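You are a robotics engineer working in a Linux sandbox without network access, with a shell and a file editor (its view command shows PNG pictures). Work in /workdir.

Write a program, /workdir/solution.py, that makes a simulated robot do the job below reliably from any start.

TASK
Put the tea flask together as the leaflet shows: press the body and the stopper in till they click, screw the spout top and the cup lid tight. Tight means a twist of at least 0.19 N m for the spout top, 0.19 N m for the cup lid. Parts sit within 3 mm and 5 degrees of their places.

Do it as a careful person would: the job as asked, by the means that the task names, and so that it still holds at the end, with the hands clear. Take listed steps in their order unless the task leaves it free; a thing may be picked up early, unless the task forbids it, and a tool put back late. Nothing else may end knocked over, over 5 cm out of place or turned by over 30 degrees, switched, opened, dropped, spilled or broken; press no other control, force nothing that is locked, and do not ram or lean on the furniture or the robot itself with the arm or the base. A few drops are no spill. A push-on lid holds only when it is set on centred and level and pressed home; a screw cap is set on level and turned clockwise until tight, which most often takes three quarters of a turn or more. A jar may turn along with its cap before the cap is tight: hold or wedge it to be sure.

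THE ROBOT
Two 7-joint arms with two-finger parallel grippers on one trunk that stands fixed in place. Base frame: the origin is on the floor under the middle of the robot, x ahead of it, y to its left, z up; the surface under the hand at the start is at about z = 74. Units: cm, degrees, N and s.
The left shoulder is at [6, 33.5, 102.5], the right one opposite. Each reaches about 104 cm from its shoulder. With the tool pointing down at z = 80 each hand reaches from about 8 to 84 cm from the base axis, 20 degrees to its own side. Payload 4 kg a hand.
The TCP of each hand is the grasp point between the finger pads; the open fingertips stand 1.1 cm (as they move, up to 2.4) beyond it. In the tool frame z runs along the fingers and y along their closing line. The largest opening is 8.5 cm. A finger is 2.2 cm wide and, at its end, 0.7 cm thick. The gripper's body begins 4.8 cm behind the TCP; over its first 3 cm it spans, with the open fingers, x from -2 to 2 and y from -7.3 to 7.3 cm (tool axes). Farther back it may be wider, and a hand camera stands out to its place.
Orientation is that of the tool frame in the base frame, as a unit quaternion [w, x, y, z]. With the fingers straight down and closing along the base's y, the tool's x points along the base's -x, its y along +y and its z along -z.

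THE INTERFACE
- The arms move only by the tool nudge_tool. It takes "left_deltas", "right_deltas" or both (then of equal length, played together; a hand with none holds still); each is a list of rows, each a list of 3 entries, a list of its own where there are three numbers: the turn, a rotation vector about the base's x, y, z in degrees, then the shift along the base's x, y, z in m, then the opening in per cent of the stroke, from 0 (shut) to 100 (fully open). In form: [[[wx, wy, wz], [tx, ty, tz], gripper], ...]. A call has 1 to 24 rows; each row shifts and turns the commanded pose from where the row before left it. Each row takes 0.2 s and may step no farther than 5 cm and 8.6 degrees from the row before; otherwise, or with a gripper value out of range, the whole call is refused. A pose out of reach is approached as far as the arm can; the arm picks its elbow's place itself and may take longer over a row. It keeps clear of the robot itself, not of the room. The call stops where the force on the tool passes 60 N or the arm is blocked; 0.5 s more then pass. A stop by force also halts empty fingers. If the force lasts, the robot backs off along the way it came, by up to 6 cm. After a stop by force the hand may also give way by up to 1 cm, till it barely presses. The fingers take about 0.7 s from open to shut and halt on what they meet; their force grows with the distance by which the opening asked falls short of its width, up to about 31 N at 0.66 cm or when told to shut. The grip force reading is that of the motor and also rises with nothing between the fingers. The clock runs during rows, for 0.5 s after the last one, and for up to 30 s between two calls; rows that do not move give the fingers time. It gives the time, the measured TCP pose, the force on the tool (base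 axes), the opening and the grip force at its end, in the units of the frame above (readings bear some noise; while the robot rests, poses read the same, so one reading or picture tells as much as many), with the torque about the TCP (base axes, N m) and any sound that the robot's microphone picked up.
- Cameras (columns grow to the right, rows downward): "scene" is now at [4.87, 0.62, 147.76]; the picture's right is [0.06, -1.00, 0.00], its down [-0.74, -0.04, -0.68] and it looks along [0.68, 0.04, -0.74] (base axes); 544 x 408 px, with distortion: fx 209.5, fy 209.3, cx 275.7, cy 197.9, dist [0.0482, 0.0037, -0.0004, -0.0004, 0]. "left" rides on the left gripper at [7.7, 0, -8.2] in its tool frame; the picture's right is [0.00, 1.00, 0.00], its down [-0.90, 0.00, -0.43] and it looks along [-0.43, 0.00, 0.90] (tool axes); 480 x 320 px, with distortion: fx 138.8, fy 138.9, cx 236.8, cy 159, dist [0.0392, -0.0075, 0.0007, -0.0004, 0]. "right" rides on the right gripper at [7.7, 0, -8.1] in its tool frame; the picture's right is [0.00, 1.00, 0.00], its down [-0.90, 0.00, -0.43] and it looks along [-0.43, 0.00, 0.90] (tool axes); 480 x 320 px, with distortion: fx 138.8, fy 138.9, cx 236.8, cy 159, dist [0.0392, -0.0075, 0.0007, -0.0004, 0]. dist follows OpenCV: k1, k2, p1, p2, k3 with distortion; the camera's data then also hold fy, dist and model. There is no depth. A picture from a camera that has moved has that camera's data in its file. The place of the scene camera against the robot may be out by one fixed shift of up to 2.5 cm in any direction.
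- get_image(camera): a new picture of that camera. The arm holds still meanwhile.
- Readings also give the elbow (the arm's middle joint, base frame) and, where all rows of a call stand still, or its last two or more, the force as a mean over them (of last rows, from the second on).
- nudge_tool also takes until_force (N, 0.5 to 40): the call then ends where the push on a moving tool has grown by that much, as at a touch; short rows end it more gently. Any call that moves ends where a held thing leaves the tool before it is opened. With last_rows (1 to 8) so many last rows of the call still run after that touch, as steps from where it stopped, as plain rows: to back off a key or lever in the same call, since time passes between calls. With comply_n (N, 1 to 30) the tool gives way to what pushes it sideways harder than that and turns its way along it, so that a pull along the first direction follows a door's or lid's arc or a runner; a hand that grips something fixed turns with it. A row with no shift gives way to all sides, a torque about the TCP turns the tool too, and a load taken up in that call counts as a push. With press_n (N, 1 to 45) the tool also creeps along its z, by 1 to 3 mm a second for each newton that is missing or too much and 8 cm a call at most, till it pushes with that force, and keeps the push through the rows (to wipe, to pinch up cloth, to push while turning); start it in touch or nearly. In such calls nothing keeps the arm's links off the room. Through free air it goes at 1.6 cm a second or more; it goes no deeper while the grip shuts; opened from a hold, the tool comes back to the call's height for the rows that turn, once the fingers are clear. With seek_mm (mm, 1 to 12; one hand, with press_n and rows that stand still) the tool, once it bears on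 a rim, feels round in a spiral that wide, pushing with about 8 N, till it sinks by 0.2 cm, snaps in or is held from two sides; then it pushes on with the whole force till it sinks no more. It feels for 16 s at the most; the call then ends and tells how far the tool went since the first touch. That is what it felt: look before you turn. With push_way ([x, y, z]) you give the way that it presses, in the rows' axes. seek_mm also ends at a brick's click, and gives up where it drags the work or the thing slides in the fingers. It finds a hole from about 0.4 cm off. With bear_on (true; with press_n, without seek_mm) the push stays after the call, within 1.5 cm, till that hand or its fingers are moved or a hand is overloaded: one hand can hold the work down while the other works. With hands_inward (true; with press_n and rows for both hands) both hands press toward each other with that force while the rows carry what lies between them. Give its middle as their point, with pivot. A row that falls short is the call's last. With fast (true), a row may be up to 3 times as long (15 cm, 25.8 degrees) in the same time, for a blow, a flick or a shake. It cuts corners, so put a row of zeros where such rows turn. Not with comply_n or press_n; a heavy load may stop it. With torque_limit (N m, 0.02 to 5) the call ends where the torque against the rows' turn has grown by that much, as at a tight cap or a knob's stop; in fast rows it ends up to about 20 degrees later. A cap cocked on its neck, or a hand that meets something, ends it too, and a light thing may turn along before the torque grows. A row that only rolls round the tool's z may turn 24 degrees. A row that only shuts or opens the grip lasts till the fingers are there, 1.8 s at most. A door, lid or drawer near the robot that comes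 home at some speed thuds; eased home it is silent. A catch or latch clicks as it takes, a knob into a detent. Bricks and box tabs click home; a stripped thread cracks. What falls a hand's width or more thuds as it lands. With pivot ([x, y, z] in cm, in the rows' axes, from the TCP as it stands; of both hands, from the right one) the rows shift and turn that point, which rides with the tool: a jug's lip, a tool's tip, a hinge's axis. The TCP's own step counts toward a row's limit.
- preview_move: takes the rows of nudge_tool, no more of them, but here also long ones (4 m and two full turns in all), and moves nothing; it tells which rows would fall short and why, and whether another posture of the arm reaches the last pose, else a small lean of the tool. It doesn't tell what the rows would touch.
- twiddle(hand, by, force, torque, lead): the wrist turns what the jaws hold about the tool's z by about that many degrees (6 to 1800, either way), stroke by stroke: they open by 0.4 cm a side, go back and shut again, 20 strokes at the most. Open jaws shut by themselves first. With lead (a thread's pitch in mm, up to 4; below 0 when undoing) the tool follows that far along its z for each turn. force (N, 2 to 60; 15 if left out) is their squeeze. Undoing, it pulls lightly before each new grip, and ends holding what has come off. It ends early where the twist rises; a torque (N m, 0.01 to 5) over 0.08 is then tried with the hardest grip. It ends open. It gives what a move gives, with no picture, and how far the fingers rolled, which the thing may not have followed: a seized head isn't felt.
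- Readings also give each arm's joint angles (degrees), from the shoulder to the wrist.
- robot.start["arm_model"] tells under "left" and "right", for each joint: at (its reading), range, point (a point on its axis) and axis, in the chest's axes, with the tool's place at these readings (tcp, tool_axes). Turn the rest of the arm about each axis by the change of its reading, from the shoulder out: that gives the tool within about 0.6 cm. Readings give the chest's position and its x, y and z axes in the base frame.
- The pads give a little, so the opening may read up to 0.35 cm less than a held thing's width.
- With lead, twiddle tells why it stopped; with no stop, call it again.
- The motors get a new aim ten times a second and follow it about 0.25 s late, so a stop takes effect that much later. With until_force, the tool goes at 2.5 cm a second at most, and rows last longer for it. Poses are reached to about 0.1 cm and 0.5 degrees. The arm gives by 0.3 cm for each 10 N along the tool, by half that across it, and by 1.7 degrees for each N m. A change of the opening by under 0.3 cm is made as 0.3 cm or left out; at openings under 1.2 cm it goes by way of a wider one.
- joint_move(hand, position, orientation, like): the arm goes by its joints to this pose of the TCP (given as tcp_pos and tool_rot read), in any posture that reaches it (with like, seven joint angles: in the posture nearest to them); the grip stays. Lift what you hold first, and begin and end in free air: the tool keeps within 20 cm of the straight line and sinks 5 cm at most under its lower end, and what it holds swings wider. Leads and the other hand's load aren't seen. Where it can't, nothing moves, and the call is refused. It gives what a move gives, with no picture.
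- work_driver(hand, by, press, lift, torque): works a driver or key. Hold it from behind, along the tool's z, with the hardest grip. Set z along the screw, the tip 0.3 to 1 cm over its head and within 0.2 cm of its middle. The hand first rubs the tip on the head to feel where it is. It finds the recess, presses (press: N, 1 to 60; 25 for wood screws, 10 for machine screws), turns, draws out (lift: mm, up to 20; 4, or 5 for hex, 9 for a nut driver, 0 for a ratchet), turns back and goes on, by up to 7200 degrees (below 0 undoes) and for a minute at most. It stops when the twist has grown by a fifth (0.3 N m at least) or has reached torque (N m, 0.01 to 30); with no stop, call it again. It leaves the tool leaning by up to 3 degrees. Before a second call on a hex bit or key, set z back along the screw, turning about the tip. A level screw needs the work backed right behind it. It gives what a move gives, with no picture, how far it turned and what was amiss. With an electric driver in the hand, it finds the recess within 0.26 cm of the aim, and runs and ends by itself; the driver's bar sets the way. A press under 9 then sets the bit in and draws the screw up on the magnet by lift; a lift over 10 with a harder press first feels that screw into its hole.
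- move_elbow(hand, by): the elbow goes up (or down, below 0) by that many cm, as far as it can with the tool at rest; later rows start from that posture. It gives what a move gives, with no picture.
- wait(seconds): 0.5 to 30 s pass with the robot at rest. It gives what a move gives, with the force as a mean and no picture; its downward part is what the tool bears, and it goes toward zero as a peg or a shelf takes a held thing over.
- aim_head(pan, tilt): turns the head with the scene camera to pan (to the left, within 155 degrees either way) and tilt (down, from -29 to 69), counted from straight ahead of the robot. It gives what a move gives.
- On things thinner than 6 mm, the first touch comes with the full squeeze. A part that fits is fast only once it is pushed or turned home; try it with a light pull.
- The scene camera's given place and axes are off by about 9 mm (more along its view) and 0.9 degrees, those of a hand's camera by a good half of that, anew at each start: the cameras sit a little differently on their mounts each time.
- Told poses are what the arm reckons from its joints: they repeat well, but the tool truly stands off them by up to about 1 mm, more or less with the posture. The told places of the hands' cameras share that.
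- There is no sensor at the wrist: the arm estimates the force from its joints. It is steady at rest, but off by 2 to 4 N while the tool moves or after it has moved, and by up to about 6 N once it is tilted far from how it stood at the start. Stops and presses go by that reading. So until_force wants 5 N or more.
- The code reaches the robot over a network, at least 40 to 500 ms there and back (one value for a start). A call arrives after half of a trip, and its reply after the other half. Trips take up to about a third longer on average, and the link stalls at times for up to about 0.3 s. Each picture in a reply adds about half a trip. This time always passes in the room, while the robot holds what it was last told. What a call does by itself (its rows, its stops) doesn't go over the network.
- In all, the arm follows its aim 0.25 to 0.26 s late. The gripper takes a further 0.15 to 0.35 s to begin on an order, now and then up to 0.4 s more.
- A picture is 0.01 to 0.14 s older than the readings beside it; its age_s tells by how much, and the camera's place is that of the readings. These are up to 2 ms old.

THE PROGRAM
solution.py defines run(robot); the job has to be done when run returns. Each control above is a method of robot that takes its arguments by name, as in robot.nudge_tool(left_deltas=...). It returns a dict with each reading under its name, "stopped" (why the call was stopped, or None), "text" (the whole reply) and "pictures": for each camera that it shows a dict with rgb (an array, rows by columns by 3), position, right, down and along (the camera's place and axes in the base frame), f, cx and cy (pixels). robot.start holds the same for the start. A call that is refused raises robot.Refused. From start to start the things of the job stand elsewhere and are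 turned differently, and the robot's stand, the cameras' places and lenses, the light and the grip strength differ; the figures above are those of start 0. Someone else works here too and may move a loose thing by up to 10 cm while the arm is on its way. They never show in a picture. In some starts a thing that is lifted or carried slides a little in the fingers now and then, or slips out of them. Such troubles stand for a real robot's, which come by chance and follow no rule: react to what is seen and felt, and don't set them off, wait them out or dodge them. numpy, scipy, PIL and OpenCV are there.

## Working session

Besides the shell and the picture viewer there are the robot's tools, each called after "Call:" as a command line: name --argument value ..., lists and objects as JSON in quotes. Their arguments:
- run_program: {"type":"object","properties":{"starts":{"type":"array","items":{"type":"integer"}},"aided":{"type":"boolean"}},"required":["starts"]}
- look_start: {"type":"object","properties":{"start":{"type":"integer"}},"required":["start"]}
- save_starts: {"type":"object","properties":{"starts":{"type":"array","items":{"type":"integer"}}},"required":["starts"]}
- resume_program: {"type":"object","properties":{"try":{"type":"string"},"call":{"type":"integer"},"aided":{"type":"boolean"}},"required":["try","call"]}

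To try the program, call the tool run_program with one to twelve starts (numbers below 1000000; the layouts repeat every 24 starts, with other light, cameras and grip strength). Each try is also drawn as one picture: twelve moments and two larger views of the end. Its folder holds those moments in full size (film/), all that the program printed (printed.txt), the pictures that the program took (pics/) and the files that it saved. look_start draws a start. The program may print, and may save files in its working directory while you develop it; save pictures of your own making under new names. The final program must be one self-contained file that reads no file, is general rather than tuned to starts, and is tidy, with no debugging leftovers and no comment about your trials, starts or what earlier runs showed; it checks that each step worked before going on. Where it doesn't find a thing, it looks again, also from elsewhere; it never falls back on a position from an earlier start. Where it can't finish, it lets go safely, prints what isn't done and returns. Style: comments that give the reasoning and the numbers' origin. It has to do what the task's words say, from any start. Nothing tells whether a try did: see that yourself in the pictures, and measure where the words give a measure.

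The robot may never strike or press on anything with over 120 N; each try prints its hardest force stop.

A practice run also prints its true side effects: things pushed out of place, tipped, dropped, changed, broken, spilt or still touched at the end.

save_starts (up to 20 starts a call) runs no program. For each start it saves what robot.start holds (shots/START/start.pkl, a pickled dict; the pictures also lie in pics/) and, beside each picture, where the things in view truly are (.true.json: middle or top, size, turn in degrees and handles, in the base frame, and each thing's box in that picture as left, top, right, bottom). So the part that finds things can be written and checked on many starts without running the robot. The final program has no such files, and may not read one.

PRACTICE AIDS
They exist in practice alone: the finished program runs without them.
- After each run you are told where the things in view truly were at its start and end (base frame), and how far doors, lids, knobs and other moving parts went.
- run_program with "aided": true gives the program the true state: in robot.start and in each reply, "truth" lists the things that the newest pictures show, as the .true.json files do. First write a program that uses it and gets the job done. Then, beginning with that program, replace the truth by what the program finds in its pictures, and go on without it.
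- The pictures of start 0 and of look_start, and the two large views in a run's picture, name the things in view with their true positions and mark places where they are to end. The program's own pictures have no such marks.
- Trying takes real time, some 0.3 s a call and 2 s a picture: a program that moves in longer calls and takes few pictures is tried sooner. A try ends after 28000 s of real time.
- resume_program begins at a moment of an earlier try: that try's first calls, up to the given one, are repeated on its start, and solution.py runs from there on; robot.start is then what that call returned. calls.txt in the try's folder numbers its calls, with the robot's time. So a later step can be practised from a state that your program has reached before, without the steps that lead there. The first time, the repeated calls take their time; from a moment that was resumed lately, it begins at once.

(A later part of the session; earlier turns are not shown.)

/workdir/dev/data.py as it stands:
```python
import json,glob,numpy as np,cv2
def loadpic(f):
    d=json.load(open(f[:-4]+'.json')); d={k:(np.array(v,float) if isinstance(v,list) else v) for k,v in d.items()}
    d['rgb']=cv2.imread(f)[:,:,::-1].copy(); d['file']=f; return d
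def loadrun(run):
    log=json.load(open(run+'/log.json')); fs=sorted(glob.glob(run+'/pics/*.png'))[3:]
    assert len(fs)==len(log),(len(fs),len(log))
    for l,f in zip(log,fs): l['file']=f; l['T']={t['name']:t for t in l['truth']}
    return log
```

```bash
cd /workdir; cat src/30_vision*
```

```text
# ---------------------------------------------------------------------------------------------
# Seeing
# ---------------------------------------------------------------------------------------------

class Picture:
    """A picture with its camera's true place, and how far each line of sight is free of the robot."""

    def __init__(self, camera, shot, robot_boxes):
        self.camera = camera
        self.rgb = shot["rgb"].astype(np.float32)
        self.size = np.array(self.rgb.shape[1::-1])
        self.focal = np.array([shot["f"], shot.get("fy", shot["f"])], float)
        self.centre = np.array([shot["cx"], shot["cy"]], float)
        self.dist = np.array(shot.get("dist", np.zeros(5)), float)
        axes = np.column_stack([shot["right"], shot["down"], shot["along"]])
        self.told = Pose(np.array(shot["position"], float), Rotation.from_matrix(axes).as_matrix())
        self.robot_boxes = robot_boxes
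        self.pose = self.told

    def project(self, points):
        """Pixels of points; those out of the lens model's range land far outside the picture."""
        v = self.pose.local(points)
        xy = v[..., :2] / np.maximum(v[..., 2:], 1e-3)
        x, y = xy[..., 0], xy[..., 1]
        k1, k2, p1, p2, _ = self.dist
        r2 = x * x + y * y
        gain = 1 + k1 * r2 + k2 * r2 * r2 + 2 * p1 * y + 2 * p2 * x
        uv = np.stack([x * gain + p2 * r2, y * gain + p1 * r2], -1) * self.focal + self.centre
        return np.where((r2 < 5)[..., None], uv, -1e3)

    def inside(self, uv, margin=2):
        return ((uv >= margin) & (uv < self.size - 1 - margin)).all(-1)

    def hidden(self, points, pad=0.15):
        """Whether the robot's own boxes, grown by pad, stand between the camera and each point."""
        result = np.zeros(len(points), bool)
        for frame, boxes in self.robot_boxes:
            eye, way = frame.local(self.pose.p), (points - self.pose.p) @ frame.R
            with np.errstate(divide="ignore", invalid="ignore"):
                t = (boxes + np.array([[-pad], [pad]]) - eye) / way[:, None, None, :]
            enter, leave = t.min(2).max(2), t.max(2).min(2)
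            result |= ((enter < leave) & (enter < 1) & (leave > 0)).any(1)
        return result

    def pixel_size(self, point):
        return max(self.pose.local(point)[2], 3.0) / self.focal[0]

    @cached_property
    def rays(self):
        """Unit rays in the camera's axes through every third pixel."""
        u, v = np.meshgrid(*(np.arange(1.0, n + 1, 3) for n in self.size))
        seen = xy = (np.stack([u, v], -1) - self.centre) / self.focal
        for _ in range(4):
            r2 = (xy ** 2).sum(-1, keepdims=True)
            xy = seen / (1 + self.dist[0] * r2 + self.dist[1] * r2 * r2)
        return unit(np.dstack([xy, np.ones(u.shape)]))

    @cached_property
    def steps(self):
        """The strength of the colour step at or next to each pixel, across each of six directions."""
        soft = cv2.GaussianBlur(self.rgb, (0, 0), 0.7)
        du, dv = (cv2.Sobel(soft, -1, *order, scale=0.25) for order in ((1, 0), (0, 1)))
        step = np.array([np.linalg.norm(du * c + dv * s, axis=2)
                         for c, s, _ in np.float32([heading(30 * k) for k in range(6)])])
        strength = step_strength(step, soft.mean(2)) * (step / (step.max(0) + 1e-3)) ** 3
        return np.array([cv2.dilate(layer, np.ones((3, 3), np.uint8)) for layer in strength])

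    def survey_table(self, leaflet, pad):
        """Works out how well each pixel suits each material, and which pixels show the table's room.

        Light and colour cast vary, so colours are taken relative to the bare table, whose shading
        is fitted as a smooth surface that parts and shadows don't pull on."""
        rays = self.rays.reshape(-1, 3) @ self.pose.R.T
        ends = self.pose.p + rays * ((self.pose.p[2] - TABLE) / np.maximum(-rays[:, 2:], 0.02))
        free = ~self.hidden(ends, pad)
        if leaflet is not None:
            free &= ~leaflet.hides(self.pose.p, ends)
        bare = (free & in_area(ends, ROOM)).reshape(self.rays.shape[:2])
        self.free = self.open = cv2.resize(free.reshape(bare.shape).astype(np.uint8), None, fx=3,
                                           fy=3, interpolation=cv2.INTER_NEAREST)
        logs = np.log(cv2.GaussianBlur(self.rgb, (0, 0), 0.6) + 6)
        u, v = np.meshgrid(*(np.linspace(-1, 1, n, dtype=np.float32) for n in self.size))
        basis = np.dstack([np.ones_like(u), u, v, u * u, u * v, v * v])
        rows, cols = np.minimum(np.array(np.nonzero(bare)) * 3 + 1, self.size[::-1, None] - 1)
        terms, values = basis[rows, cols], logs[rows, cols]
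        colour = np.median(values if len(values) else logs.reshape(-1, 3), 0)
        level, shade = (values - colour).mean(1), np.zeros(6)
        for width in (0.3, 0.15, 0.08, 0.05):
            weighted = terms.T / (1 + ((level - terms @ shade) / width) ** 2) ** 2
            shade = np.linalg.solve(weighted @ terms + np.eye(6), weighted @ level)
        ratio = np.exp(logs - colour - np.clip(basis @ shade, -0.6, 0.6)[..., None])
        self.fitness = material_fitness(ratio.astype(np.float32))

    def exclude(self, placed):
        """Leaves out the pixels that these parts, of known pose, account for."""
        self.free = self.open.copy()
        for part, pose in placed:
            uv = self.project(pose.world(part.hull))
            if self.inside(uv, 0).any() and uv.min() > -999:
                outline = cv2.convexHull(np.rint(uv).astype(np.int32))
                cv2.fillConvexPoly(self.free, outline, 0)
                cv2.polylines(self.free, [outline], True, 0, 2)

    def lookup(self, points):
        """Row and column of each point, and whether that pixel can be used."""
        uv = self.project(points)
        col, row = np.moveaxis(np.clip(np.rint(uv), 0, self.size - 1).astype(int), -1, 0)
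        return row, col, self.inside(uv, 0) & (self.free[row, col] > 0)


def material_fitness(ratio):
    """From 0 to 1 for each material. Shine and blur change a colour's strength but hardly its hue,
    so the hue decides; the bounds enclose nineteen in twenty pixels of each material."""
    mean = ratio.mean(2)
    a, b = (ratio[..., 0] - ratio[..., 1]) / mean, (ratio[..., 1] - ratio[..., 2]) / mean
    hue, tint, light = np.degrees(np.arctan2(b, a)), np.hypot(a, b), np.log(mean)

    def coloured(middle, width, weakest):
        return ramp(np.abs(hue - middle), 2 * width, width) * ramp(tint, weakest, 1.8 * weakest)

    grey = ramp(tint, 0.3, 0.18)
    metal = grey * (0.4 + 0.6 * ramp(np.abs(light), 0.1, 0.3))     # it may mirror the table
    fitness = {BLUE: coloured(-105, 12, 0.14) * ramp(light, 0.1, -0.2),
               CORK: coloured(37, 6, 0.2) * ramp(light, 0.3, 0.0),
               TAN: coloured(37, 6, 0.15) * ramp(light, -0.6, -0.3),
               PEACH: coloured(39, 8, 0.09) * ramp(tint, 0.5, 0.38) * ramp(light, -0.7, -0.3),
               ORANGE: coloured(20, 5, 0.15), RED: coloured(0, 5, 0.2),
               BLACK: ramp(tint, 0.22, 0.12) * ramp(light, -0.15, -0.55),
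               HOLLOW: grey * ramp(light, -0.05, -0.5), STEEL: metal, CREAM: metal,
               GROUND: ramp(tint, 0.14, 0.07) * ramp(light, 0.35, 0.18) * ramp(light, -0.8, -0.45)}
    return np.array([fitness[m] for m in range(GROUND + 1)], np.float32)


def step_strength(step, level):
    """From 0 to 1 for a colour step over two pixels. Grain and soft shadows make steps of a few
    grey levels; real edges make a fifth of the brightness or more."""
    contrast = (step / (8 + 0.2 * level)) ** 2
    return contrast / (1 + contrast)


def in_area(points, area):
    (x0, x1), (y0, y1) = area
    return (x0 < points[..., 0]) & (points[..., 0] < x1) & (y0 < points[..., 1]) & (points[..., 1] < y1)


def colour_scores(picture, part, pose, shifts, ground=0.75):
    """How well the colours suit the part at pose, moved by each of some small shifts (0 to 1):
    its faces must show their materials, and ground is the share that rests on table around it."""
    eye, middle = picture.pose.p, pose.world(part.middle)
    gap = max(0.4, 1.5 * picture.pixel_size(middle))
    half = 1.1 * np.hypot(part.radius, part.height / 2) + gap + 0.3
    way = unit(middle - eye)
    across = unit(np.cross(way, UP + 0.01 * EX))
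    ticks = np.linspace(-half, half, 36)
    plane = (middle + ticks[:, None, None] * across + ticks[:, None] * np.cross(way, across)).reshape(-1, 3)
    rays = unit(plane - eye)
    distance, material = part.cast(pose, eye, rays)
    hit = np.isfinite(distance)
    plane[hit] = eye + rays[hit] * distance[hit, None]
    cell = ticks[1] - ticks[0]
    away = cell * cv2.distanceTransform((~hit).reshape(36, 36).astype(np.uint8), cv2.DIST_L2, 3).ravel()
    material = np.where(hit, material, np.where((away >= gap) & (away < gap + 1.1 * cell), GROUND, -1))
    total, weights, around = 0.0, 1e-6, 0.0
    for m in set(material) - {-1}:
        points = plane[material == m]
        weight = np.sqrt(len(points))                    # small faces, like a knob, tell much
        points = points[np.unique(np.linspace(0, len(points) - 1, 40).astype(int))]
        row, col, usable = picture.lookup(points + shifts[:, None])
        score = np.where(usable, picture.fitness[m, row, col], 0.5 if m == GROUND else 0.15).mean(1)
        if m == GROUND:
            around = score
        else:
            total, weights = total + weight * np.log(score + 0.05), weights + weight
    return (np.exp(total / weights) - 0.05) * (1 - ground + ground * around)


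def edge_scores(picture, part, pose, shifts):
    """The share of the part's edges that the picture shows, at pose moved by each shift."""
    points, along, length = part.edges(pose, picture.pose.p, 0.5)
    step = picture.project(points + 0.01 * along) - picture.project(points)
    weight = length * np.linalg.norm(step, axis=1) + 1e-9
    way = np.rint(np.degrees(np.arctan2(step[:, 0], -step[:, 1])) / 30).astype(int) % 6
    row, col, usable = picture.lookup(points + shifts[:, None])
    return np.where(usable, picture.steps[way, row, col], 0.2) @ weight / weight.sum()


def scan(picture, part, orientations, area, count):
    """The few likeliest resting poses of a part within an area of the table, by colours and edges."""
    (x0, x1), (y0, y1) = area
    centre = np.array([(x0 + x1) / 2, (y0 + y1) / 2, TABLE])
    step = np.clip(1.2 * picture.pixel_size(centre), 0.35, 0.6) * (1.5 if part is BODY else 1)
    spots = grid(np.arange(x0, x1, step), np.arange(y0, y1, step))
    # Only spots with something other than table at the part's middle are worth scoring.
    row, col, usable = picture.lookup(spots + min(part.height / 2, part.radius) * UP)
    marked = cv2.blur(picture.fitness[list(set(part.material) - {CREAM})].max(0), (2, 2))
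    span = 2 * int(np.ceil(part.radius / picture.pixel_size(centre))) + 1
    spots = spots[usable & (cv2.dilate(marked, np.ones((span, span), np.uint8))[row, col] > 0.55)]
    # A part looks much the same within a tile a third as wide as it is far away.
    tile = np.linalg.norm(centre - picture.pose.p) / 3
    tiles = np.unique(np.floor(spots[:, :2] / tile), axis=0, return_inverse=True)[1].ravel()
    scores = np.zeros((len(spots), len(orientations)))
    for t in set(tiles):
        mine = spots[tiles == t]
        for k, R in enumerate(orientations):
            pose, shifts = part.resting(mine.mean(0), R), mine - mine.mean(0)
            scores[tiles == t, k] = np.sqrt(colour_scores(picture, part, pose, shifts)
                                            * edge_scores(picture, part, pose, shifts))
    best, poses = scores.max(1), []
    while len(poses) < count and len(best) and best.max() > 0.2:
        i = best.argmax()
        poses.append(part.resting(spots[i], orientations[scores[i].argmax()]))
        best[flat(spots - spots[i]) < part.radius / 2] = 0
    return poses


Sighting = namedtuple("Sighting", "score fit")


def examine(picture, part, pose, slack=1.0, others=()):
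    """Fits a resting part near pose, and scores the result by its edges and colours together."""
    swing = (0, 0, 10) if 20 < pose.tilt < 160 else (0, 0, 0)
    reach = np.clip(slack / picture.pixel_size(pose.p), 3, 8)
    fit = fit_edges(picture, part, pose, (slack, slack, 0), swing, others, reach)
    colour = colour_scores(picture, part, fit.pose, np.zeros((1, 3)))[0]
    if part is RING:
        fit = fit._replace(pose=turned_to_loop(picture, fit.pose))
    return Sighting(np.sqrt(fit.match * colour * ramp(fit.share, 0.2, 0.6)), fit)


def turned_to_loop(picture, pose):
    """The ring's pose, turned about its axis to where its loop shows; as it was if none does."""
    turns = [pose.R @ leaning(angle) for angle in range(0, 360, 3)]
    row, col, usable = picture.lookup(np.array([Pose(pose.p, R).world(RING.loop) for R in turns]))
    score = (picture.fitness[[ORANGE, CORK, RED]][:, row, col].max(0) * usable).mean(1)
    score = sum(np.roll(score, k) for k in range(-2, 3)) / 5
    return Pose(pose.p, turns[score.argmax()]) if score.max() > 0.2 else pose


class Leaflet:
    """The instruction board. It is 42 by 31 cm and leans back by 35 degrees; its frame has the
    origin in the middle of its foot, x to the back and y to the left."""
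    SLOPE = np.array([np.sin(np.radians(35)), 0, np.cos(np.radians(35))])

    def __init__(self, foot, yaw):
        self.pose = Pose(np.array([*foot[:2], TABLE]), leaning(yaw))

    @classmethod
    def find(cls, picture):
        """Finds it by two drawings: the blue boot at top left and the brown top view at bottom right."""
        angle = np.radians(np.arange(0, 360, 45))
        feet = grid(np.arange(65, 125, 1.0), np.arange(-35, 45, 1.0))
        best = (0.5, None)
        for yaw in range(-24, 25, 3):
            score = 0
            for material, left, up, wide, high in ((BLUE, 16.3, 22.2, 3.7, 2.4), (CORK, -8.4, 5.4, 3.2, 3.2)):
                for size, sign in ((0.7, 1), (1.4, -1)):
                    ring = (np.outer(left + size * wide * np.cos(angle), EY)
                            + np.outer(up + size * high * np.sin(angle), cls.SLOPE))
                    row, col, _ = picture.lookup(feet[:, None] + ring @ leaning(yaw).T)
                    score = score + sign * picture.fitness[material, row, col].mean(1) / 2
            if score.max() > best[0]:
                best = (score.max(), cls(feet[score > score.max() - 0.02].mean(0), yaw))
        return best[1]

    def hides(self, eye, points):
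        start, way = self.pose.local(eye), (points - eye) @ self.pose.R
        normal = np.cross(EY, self.SLOPE)
        t = -(start @ normal) / np.where(np.abs(way @ normal) < 1e-9, 1e-9, way @ normal)
        hit = start + t[:, None] * way
        return (t > 0) & (t < 1) & (np.abs(hit[:, 1]) < 22) & (hit @ self.SLOPE < 33)


def visible_edges(picture, part, pose, others=()):
    """The part's edge points that the picture can show: points, pixels, normals, weights (pixels
    of edge for each point), and the share that they make of all its edges."""
    eye = picture.pose.p
    points, along, length = part.edges(pose, eye, 2.0 * picture.pixel_size(pose.world(part.middle)))
    uv = picture.project(points)
    step = (picture.project(points + 0.01 * along) - uv) / 0.01
    seen = picture.inside(uv) & ~picture.hidden(points)
    for other, other_pose in others:
        if in_the_way(other, other_pose, eye, points):
            seen &= other.spares(other_pose, eye, points)
    return (points[seen], uv[seen], unit(step[seen, ::-1] * [1, -1]),
            (length * np.linalg.norm(step, axis=1))[seen], length[seen].sum() / max(length.sum(), 1e-6))


def in_the_way(part, pose, eye, points):
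    """A quick test by the sphere around a part: may it hide any of the points?"""
    offside = np.cross(unit(points - eye), pose.world(part.middle) - eye)
    return (np.linalg.norm(offside, axis=1) < np.hypot(part.radius, part.height / 2)).any()


def edge_candidates(picture, uv, normals, reach):
    """Offsets (px) and strengths (0 to 1) of the colour steps along each normal."""
    along = np.arange(-reach - 1.5, reach + 1.6, 0.5)
    spots = (uv[:, None] + along[:, None] * normals[:, None]).astype(np.float32)
    side = (normals[:, None, ::-1] * [1, -1]).astype(np.float32)
    colour = sum(cv2.remap(picture.rgb, spots + k * side, None, cv2.INTER_LINEAR,
                           borderMode=cv2.BORDER_REPLICATE) for k in (-1, 0, 1)) / 3
    step = np.linalg.norm(colour[:, 4:] - colour[:, :-4], axis=2)
    level = colour[:, 2:-2].mean(2)
    low, mid, high = step[:, :-2], step[:, 1:-1], step[:, 2:]
    peak = (mid >= low) & (mid > high)
    shift = 0.25 * (high - low) / np.maximum(2 * mid - low - high, 1e-3)
    return along[3:-3] + np.where(peak, shift, 0), peak * step_strength(mid, level[:, 1:-1])


Fit = namedtuple("Fit", "pose match share information")


def fit_edges(picture, part, pose, shift, swing=(0, 0, 0), others=(), reach=4.0):
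    """Moves a part's pose till its edges lie on those in the picture.

    shift and swing are how far (cm, degrees) it may be off along and about the base's axes. Each
    point weighs all the steps near it, under a window that narrows, so that stray edges drop out.
    match is the share of the edges in view that were found, share that of the edges in view."""
    spread = np.maximum(np.concatenate([shift, np.radians(swing)]), 1e-4)
    moved = np.zeros(6)
    for window in (reach, min(reach, 3.0), 2.0):
        points, uv, normals, weight, share = visible_edges(picture, part, pose, others)
        if len(points) < 8:
            return Fit(pose, 0.0, 0.0, np.zeros((3, 3)))
        offsets, strength = edge_candidates(picture, uv, normals, window)
        middle = pose.world(part.middle)
        slope = np.column_stack([((picture.project(points + 0.01 * axis) - uv) * normals).sum(1)
                                 for axis in np.eye(3)]) / 0.01
        slope = np.hstack([slope, np.cross(points - middle, slope)])
        step = np.zeros(6)
        for width in np.geomspace(window / 2, 0.6, 8):
            error = offsets - (slope @ step)[:, None]
            belief = strength * np.exp(-0.5 * (error / width) ** 2)
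            found = np.minimum(belief.sum(1), 1)
            belief *= (weight / (belief.sum(1) + 0.15))[:, None] / (2 * width) ** 2
            information = (slope.T * belief.sum(1)) @ slope
            step = np.linalg.solve(information + np.diag(spread ** -2),
                                   slope.T @ (belief * offsets).sum(1) - moved / spread ** 2)
        moved += step
        R = turn(np.degrees(step[3:]))
        pose = Pose(middle + step[:3] + R @ (pose.p - middle), R @ pose.R)
    return Fit(pose, weight @ found / weight.sum(), share, information[:3, :3])




def likeliest(picture, part, tilts, area, others, count=3):
    """Sightings of a part resting at any of these tilts within an area, the best first."""
    picture.exclude(others)
    sightings = []
    for tilt in tilts:
        for pose in scan(picture, part, part.orientations(tilt), area, count):
            score, fit = examine(picture, part, pose, others=others)
            # Seen from below most parts have few edges, which are easily matched by chance.
            sightings.append(Sighting(score * (0.88 if tilt > 120 else 1), fit))
    return sorted(sightings, key=lambda sighting: -sighting.score)


def square(spot, half):
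    return (spot[0] - half, spot[0] + half), (spot[1] - half, spot[1] + half)


class Mount:
    """How a camera sits off its told place, learnt from its views of parts standing on the table.

    Each stay of a part is one unknown spot, and all views of it must agree. shift is how far (cm)
    the camera may be off, slack how far the spots may be from where they are believed to be."""

    def __init__(self, shift, slack):
        self.spread, self.slack = np.repeat([shift, 1.0], 3), slack
        self.error, self.notes, self.spots, self.solved = np.zeros(6), [], {}, 0

    def correct(self, picture):
        picture.pose = picture.told @ Pose(self.error[:3], turn(self.error[3:]))

    def note(self, picture, part, pose, others, stay, believed):
        """Keeps where a part appears to be, seen from the camera, with the weight that this has."""
        fit = fit_edges(picture, part, pose, (0.5, 0.5, 0.5), others=others, reach=3.0)
        if fit.match > 0.5 and fit.share > 0.6:
            R, point = picture.pose.R, picture.pose.local(fit.pose.world(part.middle))
            # The outline's own errors add about 0.5 mm, and 2 % to a distance told by size.
            variance = (np.linalg.inv(R.T @ fit.information @ R + 1e-3 * np.eye(3))
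                        + 0.05 ** 2 * np.eye(3) + 0.02 ** 2 * np.outer(point, point))
            self.spots.setdefault(stay, believed.world(part.middle))
            self.notes.append((list(self.spots).index(stay), *picture.told, point,
                               np.linalg.cholesky(np.linalg.inv(variance)).T))

    def solve(self):
        if not self.notes:
            return
        which, eyes, axes, points, weights = map(np.array, zip(*self.notes))
        spots = np.array(list(self.spots.values()))

        def misfit(x):
            moves = x[6:].reshape(-1, 2)
            told = np.einsum("ni,nij->nj", (spots + moves @ np.eye(2, 3))[which] - eyes, axes)
            off = (told - x[:3]) @ turn(x[3:6]) - points
            return np.concatenate([np.einsum("nij,nj->ni", weights, off).ravel(),
                                   x[:6] / self.spread, moves.ravel() / self.slack])

        x = np.concatenate([self.error, np.zeros(2 * len(spots))])
        for loss in ("soft_l1", "cauchy"):          # the first converges widely, the second drops strays
            x = least_squares(misfit, x, loss=loss, max_nfev=40).x
        self.error, self.solved = x[:6], len(self.notes)
```

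```bash
cd /workdir; cat dev/debug.py; cat dev/build.sh; cat dev/lp.py; ls runs | tail -20; ls runs/019_start7
```

```text
# ===== DEVELOPMENT ONLY =====
import pickle as _pk, time as _tm, traceback as _tb, builtins as _bi
_NM={'flask boot':BOOT,'flask body':BODY,'cork sleeve':SLEEVE,'carry ring':RING,'tea basket':BASKET,'strainer lid':LID,'spout top':SPOUT,'stopper':STOPPER,'cup lid':CUP}
class _D: t=0; T={}; lines=[]; n=0; calls=0; job=None; pics=[]
def _log(*a):
    _D.lines.append(f'{_D.t:6.1f} c{_D.calls} '+' '.join(str(np.round(x,2)) if isinstance(x,(np.ndarray,float)) else str(x) for x in a))
def print(*a):
    _log('PRINT',*a)
    if 'is in place' not in str(a[0]): _bi.print(f'{_D.t:.0f}',*a)
class _R:
    def __init__(s,r): s.r=r; s.start=r.start; s.Refused=r.Refused
    def __getattr__(s,name):
        def f(**kw):
            rep=getattr(s.r,name)(**kw); _D.calls+=1; _D.t=rep.get('t',_D.t)
            for t in rep.get('truth',[]):
                if t['name'] in _NM: _D.T[_NM[t['name']]]=t
            if name!='get_image':
                h=kw.get('hand') or ('left' if 'left_deltas' in kw else 'right')
                extra=[l for l in rep['text'].split('\n') if l!=rep['stopped'] and not l.startswith(('t:','left_','right_','chest','head','left joints allow','right joints allow','hardest','stops so','stopped'))]
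                opt={k:v for k,v in kw.items() if k in('until_force','press_n','seek_mm','by')}
                _log('   .',name[:5],h[0],len(kw.get(h+'_deltas',[])),opt or '',rep[h+'_tcp_pos'],'F',rep[h+'_force'],'w',rep[h+'_grip_width'],'q',[round(q) for q in rep[h+'_joint angles']],rep['stopped'] or '',extra or '')
            return rep
        return f
def _true(part):
    t=_D.T.get(part)
    if t is None: return None
    c=np.array(t['centre'],float)
    return c-1.55*heading(t['yaw']) if part is RING else c
def _err(part,pose):
    p=part if part in PARTS else BOOT; c=_true(p)
    return '' if c is None else f"err{np.round(pose.world(p.middle)-c,2)} tilt{_D.T[p]['tilt']}"
def _wrap(cls,name,before=None,after=None):
    f=getattr(cls,name)
    def g(s,*a,**k):
        if before: before(s,*a,**k)
        r=f(s,*a,**k)
        if after: after(s,r,*a,**k)
        return r
    setattr(cls,name,g)
def _key(p): return p.name if p in PARTS else len(p.outlines)
def _took(s,pic,cam):
    _D.n+=1; _D.pic=pic; _log('  pic',_D.n,cam,'call',_D.calls)
    _D.pics.append(dict(n=_D.n,call=_D.calls,cam=cam,error=s.mounts[cam].error.copy(),boxes=[(tuple(f),b) for f,b in pic.robot_boxes],poses={_key(p):tuple(q) for p,q in s.bench.poses.items()},
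        load=[(_key(h.load.part),tuple(h.pose@h.load.pose)) for h in (s.left,s.right) if h.load],fits=[],truth={p.name:t for p,t in _D.T.items()},leaflet=s.bench.leaflet and tuple(s.bench.leaflet.pose)))
_wrap(Watcher,'take',after=_took)
_wrap(Watcher,'locate',after=lambda s,r,pic,part:_log('    locate',part.name,'none' if r is None else f'{r.score:.2f} D{np.linalg.norm(r.fit.pose.p-pic.pose.p):.0f} '+_err(part,r.fit.pose)))
_wrap(Watcher,'record',before=lambda s,part,pose,d:_log('  record',part.name,pose.p,round(pose.tilt),d,_err(part,pose)))
_wrap(Watcher,'lose',before=lambda s,part,spot:_log('  LOSE',part.name,spot,_true(part)))
for _n in ('calibrate','survey'): _wrap(Watcher,_n,after=lambda s,r,*a:_log('CAL',{k:(len(m.notes),m.error.round(2).tolist()) for k,m in s.mounts.items()}))
_wrap(Watcher,'search_near',before=lambda s,part,spot:_log('SEARCH',part.name,spot,_true(part)))
_wrap(Job,'pick',before=lambda s,part,g:_log('PICK',part.name,g.hand.side,g.tool.p,np.round(g.hand.angles(g.tool)),round(g.cost,1)))
_wrap(Job,'set_down',before=lambda s,h,tool,pose:_log('SET',pose.p,round(pose.tilt),np.round(h.angles(tool))))
_wrap(Job,'mount',before=lambda s,part:_log('MOUNT',part.name,s.perched and s.perched.p))
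_wrap(Job,'sight_flask',after=lambda s,r,part:_log('  flask',s.bench.poses[s.bench.flask].p,_err(s.bench.flask,s.bench.poses[s.bench.flask])))
_wrap(Job,'sight_load',after=lambda s,r:_log('  load',s.left.load.pose.p,'pitch',s.left.angles(s.holding_at(HOME))[1],'at',s.load_pose().p,_err(s.left.load.part,s.load_pose())))
_wrap(Job,'find_on_flask',after=lambda s,r,part:_log('  onflask',r and (r.p-s.seat_pose(part,JOINTS[part].seat).p),r and float(r.tilt),_D.T.get(part,{}).get('foot_top_z'),_D.T.get(part,{}).get('tilt')))
_fe=fit_edges
def fit_edges(picture,part,pose,shift,*a,**k):
    r=_fe(picture,part,pose,shift,*a,**k)
    import sys
    who=sys._getframe(1).f_code.co_name
    if who not in('examine','note') and _D.pics:
        _D.pics[-1]['fits'].append((who,_key(part),tuple(pose),tuple(r.pose),r.match,r.share,tuple(picture.pose)))
        _log('      fit',who,part.name,r.pose.p-pose.p,'tilt',float(r.pose.tilt),'m',float(r.match),'s',float(r.share))
    return r
_run=run
def run(robot):
    _D.lines=[]; _D.T={}; _D.n=0; _D.calls=0; _D.pics=[]; _D.t=0; t0=_tm.process_time()
    try: _run(_R(robot))
    except Exception: _bi.print(_tb.format_exc()[-900:])
    _bi.print('cpu',round(_tm.process_time()-t0),'pics',_D.n,'calls',_D.calls)
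    open('log.txt','w').write('\n'.join(_D.lines)+'\n'); _pk.dump(_D.pics,open('pics.pkl','wb'))
#!/bin/bash
cd /workdir
if [ "$1" = final ]; then cat src/*.py > solution.py; else cat src/*.py dev/debug.py $@ > solution.py; fi
python3 -c "exec(open('solution.py').read())" && wc -l solution.py
exec(open('/workdir/dev/vt.py').read())
from data import loadpic
def partof(k): return {p.name:p for p in PARTS}[k] if isinstance(k,str) else assembled(PARTS[:k])
def getpic(run,n):
    D=pickle.load(open(run+'/pics.pkl','rb')); d=[x for x in D if x['n']==n][0]
    fs=sorted(glob.glob(run+'/pics/*.png'))[3:]
    if len(fs)>len(D): fs=fs[len(fs)-len(D):]
    pic=Picture(d['cam'],loadpic(fs[n-1]),[(Pose(*f),b) for f,b in d['boxes']]); corr(pic,d['error']); pic.file=fs[n-1]
    lf=None
    if d['leaflet']: lf=Leaflet(d['leaflet'][0],bearing(d['leaflet'][1][:,0]))
    pic.survey_table(lf,0.3); d['P']={partof(k):Pose(*v) for k,v in d['poses'].items()}
    return pic,d
def draw(run,n,scale=2):
    pic,d=getpic(run,n); im=cv2.resize((255*(pic.rgb/255)**0.8).astype(np.uint8),None,fx=scale,fy=scale,interpolation=cv2.INTER_CUBIC)
    items=[(P,q,(0,255,0),pic.pose) for P,q in d['P'].items() if not any(f[1]==(P.name if P in PARTS else len(P.outlines)) for f in d['fits'])]
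    best={}
    for who,k,p0,p1,m,s,cp in d['fits']:
        if k not in best or m>best[k][0]+0.02: best[k]=(m,p1,cp)
    items+=[(partof(k),Pose(*p1),[(255,0,255),(255,255,0),(0,255,255)][i%3],Pose(*cp)) for i,(k,(m,p1,cp)) in enumerate(best.items())]
    for P,q,col,cp in items:
        pic.pose=cp
        for u in visible_edges(pic,P,q,[(A,a) for A,a,_,_ in items if A is not P and A in PARTS])[1]: cv2.circle(im,tuple(int(x) for x in (16*((u+.5)*scale-.5))),10,col,-1,cv2.LINE_AA,4)
    return im
if __name__=='__main__':
    # lp.py cols scale run:n[@x0,y0,x1,y1] ...
    ims=[]; sc=float(sys.argv[2])
    for a in sys.argv[3:]:
        crop=None
        if '@' in a: a,c=a.split('@'); crop=[int(int(x)*sc) for x in c.split(',')]
        r,n=a.split(':'); im=draw(glob.glob(f'runs/{r}')[0],int(n),sc)
        if crop: im=im[crop[1]:crop[3],crop[0]:crop[2]].copy()
        ims.append(label(im,a))
    H=max(i.shape[0] for i in ims); W=max(i.shape[1] for i in ims)
    sheet([np.pad(i,((0,H-i.shape[0]),(0,W-i.shape[1]),(0,0))) for i in ims],int(sys.argv[1]))
013_start11
013_start13
013_start14
013_start17
013_start18
013_start2
013_start20
013_start9
014_start18
014_start7
015_start31
015_start7
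016_start2
016_start7
017_start2
018_start2
019_start2
019_start4
019_start5
019_start7
calls.txt
film
film.png
log.txt
pics
pics.pkl
printed.txt
solution.py
```

```bash
cd /workdir; n=$(grep -n 'MOUNT body' runs/019_start5/log.txt | head -1 | cut -d: -f1); sed -n "$n,+95p" runs/019_start5/log.txt | cut -c1-260
```

```text
 299.9 c123 MOUNT body None
 305.9 c124    . nudge l 21  [22.51, 39.03, 91.02] F [-1.2, 0.4, -0.3] w 8.47 q [-8, 18, 4, 124, 5, 68, 9]  
 307.0 c125    . nudge r 2  [22.53, -39.05, 91.04] F [1.1, -0.1, -3.0] w 8.53 q [-13, 18, -3, 124, 6, 68, 6]  
 315.9 c126    . joint r 0  [42.91, -19.72, 101.01] F [0.6, 1.3, -5.2] w 8.53 q [-32, 48, -9, 114, 116, -92, -20]  
 317.0 c127    . nudge r 2  [42.91, -19.71, 101.01] F [0.6, 1.3, -5.1] w 8.53 q [-32, 48, -9, 114, 116, -92, -20]  
 318.7 c128    . nudge r 5  [42.9, -13.67, 89.32] F [1.1, 1.1, -4.4] w 8.53 q [-26, 65, -11, 114, 111, -81, -5]  
 322.6 c129    . nudge r 16 {'until_force': 10.0} [42.91, -13.73, 82.26] F [0.8, 1.2, -4.4] w 8.53 q [-25, 75, -9, 109, 112, -80, 0]  
 322.6 c129 PICK body left [60.11 17.36 83.07] [-17.   0.] 0.0
 327.1 c130    . nudge l 19  [60.14, 17.3, 90.54] F [-1.2, 0.5, 0.2] w 8.47 q [14, 41, -4, 73, 4, 66, -2]  
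 327.1 c131   pic 34 left call 131
 327.1 c131     locate body 0.60 D26 err[ 0.15 -0.19 -0.  ] tilt0
 327.1 c131     locate carry ring 0.82 D26 err[ 0.04 -0.18 -0.  ] tilt0
 327.1 c131     locate stopper 0.82 D28 err[-0.01 -0.16 -0.  ] tilt0
 327.1 c131     locate cork sleeve 0.63 D29 err[-0.01 -0.14 -0.  ] tilt0
 329.1 c132    . nudge l 4  [60.23, 17.42, 90.49] F [-1.7, 0.3, 0.0] w 7.19 q [14, 41, -4, 72, 4, 66, -2]  
 333.5 c133    . nudge l 18 {'until_force': 10.0} [60.22, 17.4, 83.0] F [0.3, -0.5, 1.5] w 7.19 q [14, 46, -4, 78, 4, 56, -2]  
 335.5 c134    . nudge l 2  [60.24, 17.42, 83.05] F [0.9, -0.3, 1.8] w 5.16 q [14, 46, -4, 78, 4, 56, -2]  
 337.0 c135    . nudge l 4  [60.2, 17.41, 85.0] F [0.5, -0.2, -0.2] w 5.16 q [14, 45, -4, 77, 4, 59, -2]  
 341.1 c136    . nudge l 17  [37.06, -5.03, 85.99] F [-0.3, 0.5, 0.1] w 5.16 q [50, 36, -2, 93, 1, 51, -52]  
 341.1 c137   pic 35 left call 137
 341.1 c137       fit sight_flask boot [ 0.03 -0.02 -0.  ] tilt 0.0 m 0.58 s 1.0
 341.1 c137   flask [42.96 -5.05 74.  ] err[-0.04 -0.05  0.  ] tilt0
 343.0 c138    . nudge l 4  [43.03, -5.0, 85.91] F [0.8, 0.0, -0.4] w 5.16 q [45, 40, -1, 84, 1, 56, -46]  
 343.0 c139   pic 36 right call 139
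 343.0 c139       fit side_picture boot [-0.04  0.15  0.06] tilt 0.0 m 0.79 s 0.75
 343.0 c139       fit sight_load body [-0.16 -0.   -0.03] tilt 0.14 m 0.79 s 0.44
 343.0 c139       fit sight_load body [-0.16 -0.    0.46] tilt 0.15 m 0.79 s 0.44
 343.0 c139       fit sight_load body [-0.56 -0.   -0.04] tilt 0.15 m 0.79 s 0.44
 343.0 c139       fit sight_load body [ 0.24 -0.   -0.03] tilt 0.14 m 0.79 s 0.44
 343.0 c139   load [-0.15  0.    9.08] pitch -0.11 at [42.86 -4.98 76.83] err[-0.03  0.01 -0.07] tilt0
 344.5 c140    . nudge l 2  [43.09, -5.08, 85.96] F [0.6, 0.1, -0.4] w 5.16 q [45, 40, -1, 84, 1, 56, -46]  
 346.2 c141    . nudge l 5 {'until_force': 10.0} [43.12, -5.12, 84.99] F [0.7, -0.4, 0.3] w 5.16 q [45, 41, -1, 84, 1, 55, -46]  
 346.2 c142   pic 37 right call 142
 346.2 c142       fit side_picture boot [-0.03  0.15  0.06] tilt 0.0 m 0.76 s 0.73
 346.2 c142       fit sight_load body [ 0.02 -0.    0.01] tilt 0.14 m 0.8 s 0.43
 346.2 c142       fit sight_load body [ 0.   -0.   -0.08] tilt 0.23 m 0.76 s 0.45
 346.2 c142       fit sight_load body [-0.38 -0.    0.01] tilt 0.15 m 0.8 s 0.43
 346.2 c142       fit sight_load body [ 0.42 -0.    0.01] tilt 0.14 m 0.8 s 0.43
 346.2 c142   load [-0.13  0.    9.08] pitch -0.11 at [42.97 -5.1  75.91] err[-0.02 -0.01 -0.09] tilt0
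 349.9 c143    . nudge l 13 {'until_force': 6.0} [43.09, -5.05, 84.03] F [-0.1, -0.4, 0.3] w 5.16 q [45, 42, -1, 85, 1, 53, -46]  
 351.6 c144    . nudge l 5 {'until_force': 6.0} [43.15, -5.09, 83.56] F [0.0, 1.0, 4.4] w 5.16 q [45, 42, -1, 85, 1, 53, -46]  
 356.3 c145    . nudge l 20 {'until_force': 35.0} [43.31, -5.2, 82.89] F [-3.6, 6.5, 31.4] w 5.13 q [45, 43, -1, 86, 1, 51, -46]  ['heard: snap']
 358.6 c146    . nudge l 2  [43.23, -5.14, 82.95] F [0.2, 1.4, 2.1] w 6.64 q [45, 43, -1, 86, 1, 51, -46]  
 359.9 c147    . nudge l 3  [43.15, -5.15, 82.62] F [-0.1, 1.5, 0.9] w 6.64 q [45, 43, -1, 85, 1, 52, -46]  
 359.9 c147   LOSE body [42.96 -5.05 74.  ] [43.  -5.1 80.6]
 359.9 c147 PRINT the left arm fell short: None
 364.1 c148    . nudge l 10 {'until_force': 20.0} [43.11, -5.08, 90.6] F [-0.3, -0.1, 1.8] w 6.64 q [45, 37, -1, 80, 1, 63, -46]  
 364.1 c149   pic 38 right call 149
 364.1 c149       fit side_picture boot [0.03 0.06 0.  ] tilt 0.0 m 0.78 s 0.74
 364.1 c149       fit find_on_flask body [-0.01 -0.03  0.03] tilt 0.1 m 0.64 s 0.86
 364.1 c149       fit find_on_flask body [-0.01 -0.03 -0.37] tilt 0.1 m 0.64 s 0.86
 364.1 c149       fit find_on_flask body [-0.02 -0.03 -0.15] tilt 0.25 m 0.38 s 0.88
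 364.1 c149       fit find_on_flask body [-0.01  0.03 -0.46] tilt 0.16 m 0.39 s 1.0
 364.1 c149       fit find_on_flask body [-0.02 -0.03  0.01] tilt 0.23 m 0.41 s 0.8
 364.1 c149   onflask [-0.01 -0.03  0.03] 0.1 [74.4, 86.8] 0
 364.1 c149   record flask [42.96 -5.05 74.  ] 0 0.2 err[-0.04  0.05  0.  ] tilt0
 364.1 c149 PRINT the body is in place
 364.1 c149 MOUNT cork sleeve None
 364.1 c149 PICK cork sleeve left [54.29  6.5  78.93] [-29.  -0.] 0.0
 367.6 c150    . nudge l 11  [54.29, 6.48, 83.93] F [0.4, 0.7, 2.0] w 8.53 q [24, 44, -8, 81, 6, 55, -4]  
 367.6 c151   pic 39 left call 151
 367.6 c151     locate cork sleeve 0.62 D20 err[-0.04 -0.13 -0.  ] tilt0
 367.6 c151     locate stopper 0.78 D19 err[-0.06 -0.17 -0.  ] tilt0
 367.6 c151     locate spout top 0.68 D25 err[ 0.01 -0.16 -0.  ] tilt0
 367.6 c151     locate strainer lid 0.59 D26 err[-0.04 -0.17  0.02] tilt0
 367.6 c151     locate carry ring 0.78 D26 err[-0.03 -0.19 -0.  ] tilt0
 369.6 c152    . nudge l 4  [54.29, 6.48, 83.91] F [0.1, 0.7, 1.7] w 7.92 q [25, 44, -7, 80, 6, 56, -4]  
 372.9 c153    . nudge l 13 {'until_force': 10.0} [54.36, 6.53, 78.87] F [0.8, 0.9, 0.4] w 7.92 q [25, 49, -7, 82, 7, 49, -5]  
 375.1 c154    . nudge l 2  [54.36, 6.53, 78.91] F [0.9, 0.7, 0.5] w 5.92 q [25, 49, -7, 82, 7, 49, -5]  
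 376.5 c155    . nudge l 4  [54.31, 6.49, 80.89] F [0.6, 1.4, 1.5] w 5.92 q [25, 47, -7, 82, 7, 52, -5]  
 380.0 c156    . nudge l 14  [36.86, -5.03, 93.03] F [-0.2, 0.2, 0.7] w 5.92 q [50, 30, 0, 88, 0, 62, -50]  
 380.0 c157   pic 40 left call 157
 380.0 c157       fit sight_flask flask [ 0.07 -0.3   0.  ] tilt 0.0 m 0.11 s 1.0
 380.0 c157   LOSE flask [42.96 -5.05 74.  ] None
 380.0 c157 PRINT the flask isn't where it was
 382.9 c158    . nudge l 6 {'until_force': 20.0} [36.94, -4.97, 97.04] F [0.1, 0.5, 0.3] w 5.92 q [50, 28, 0, 84, 0, 68, -50]  
 382.9 c158 SET [55.5  1.  74. ] 0 [-33.  -0.]
 386.6 c159    . nudge l 15  [55.52, 0.92, 80.72] F [-0.1, 0.0, -0.6] w 5.92 q [28, 52, -8, 72, 8, 57, -5]  
 389.5 c160    . nudge l 11 {'until_force': 6.0} [55.5, 0.93, 78.93] F [0.5, -1.1, 1.3] w 5.92 q [28, 53, -8, 73, 8, 55, -5]  
 391.0 c161    . nudge l 2  [55.49, 0.93, 78.92] F [0.6, -1.2, 0.9] w 7.92 q [29, 53, -8, 73, 8, 55, -5]  
 391.0 c161   record cork sleeve [55.5  1.  74. ] 0 2.0 err[0. 0. 0.] tilt0
 392.9 c162    . nudge l 6  [55.64, 0.9, 83.92] F [0.6, 0.9, 0.8] w 7.92 q [28, 49, -9, 70, 7, 61, -4]  
 394.2 c163    . nudge l 2  [55.64, 0.9, 83.92] F [0.6, 0.9, 0.8] w 8.53 q [28, 49, -9, 70, 7, 61, -4]  
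 394.2 c164   pic 41 left call 164
 394.2 c164     locate cork sleeve 0.59 D20 err[-0.07 -0.15 -0.  ] tilt0
 394.2 c164     locate stopper 0.73 D20 err[-0.02 -0.17 -0.  ] tilt0
 394.2 c164     locate strainer lid 0.72 D23 err[-0.06 -0.22  0.02] tilt0
 394.2 c164 SEARCH flask [42.96 -5.05 74.  ] None
 397.5 c165    . nudge l 10  [42.21, -4.25, 94.0] F [0.3, 0.0, 0.9] w 8.53 q [38, 34, -13, 80, 8, 67, -6]  
 397.5 c166   pic 42 left call 166
 403.0 c167    . nudge l 20  [22.51, 39.0, 90.98] F [-1.8, 1.2, 0.4] w 8.53 q [-4, 18, 8, 124, 4, 68, 10]  
 403.0 c168   pic 43 scene call 168
 406.6 c169    . nudge r 8  [42.87, -19.76, 100.99] F [0.8, -0.6, -4.5] w 8.53 q [-32, 48, -10, 114, 117, -92, -19]  
 415.5 c170    . joint r 0  [22.5, -39.03, 91.01] F [1.5, -0.5, -2.0] w 8.53 q [-9, 18, 2, 124, 6, 68, 8]  
 416.6 c171    . nudge r 2  [22.5, -39.04, 91.01] F [1.4, -0.5, -2.0] w 8.53 q [-9, 18, 2, 124, 6, 68, 8]  
 416.6 c172   pic 44 scene call 172
```

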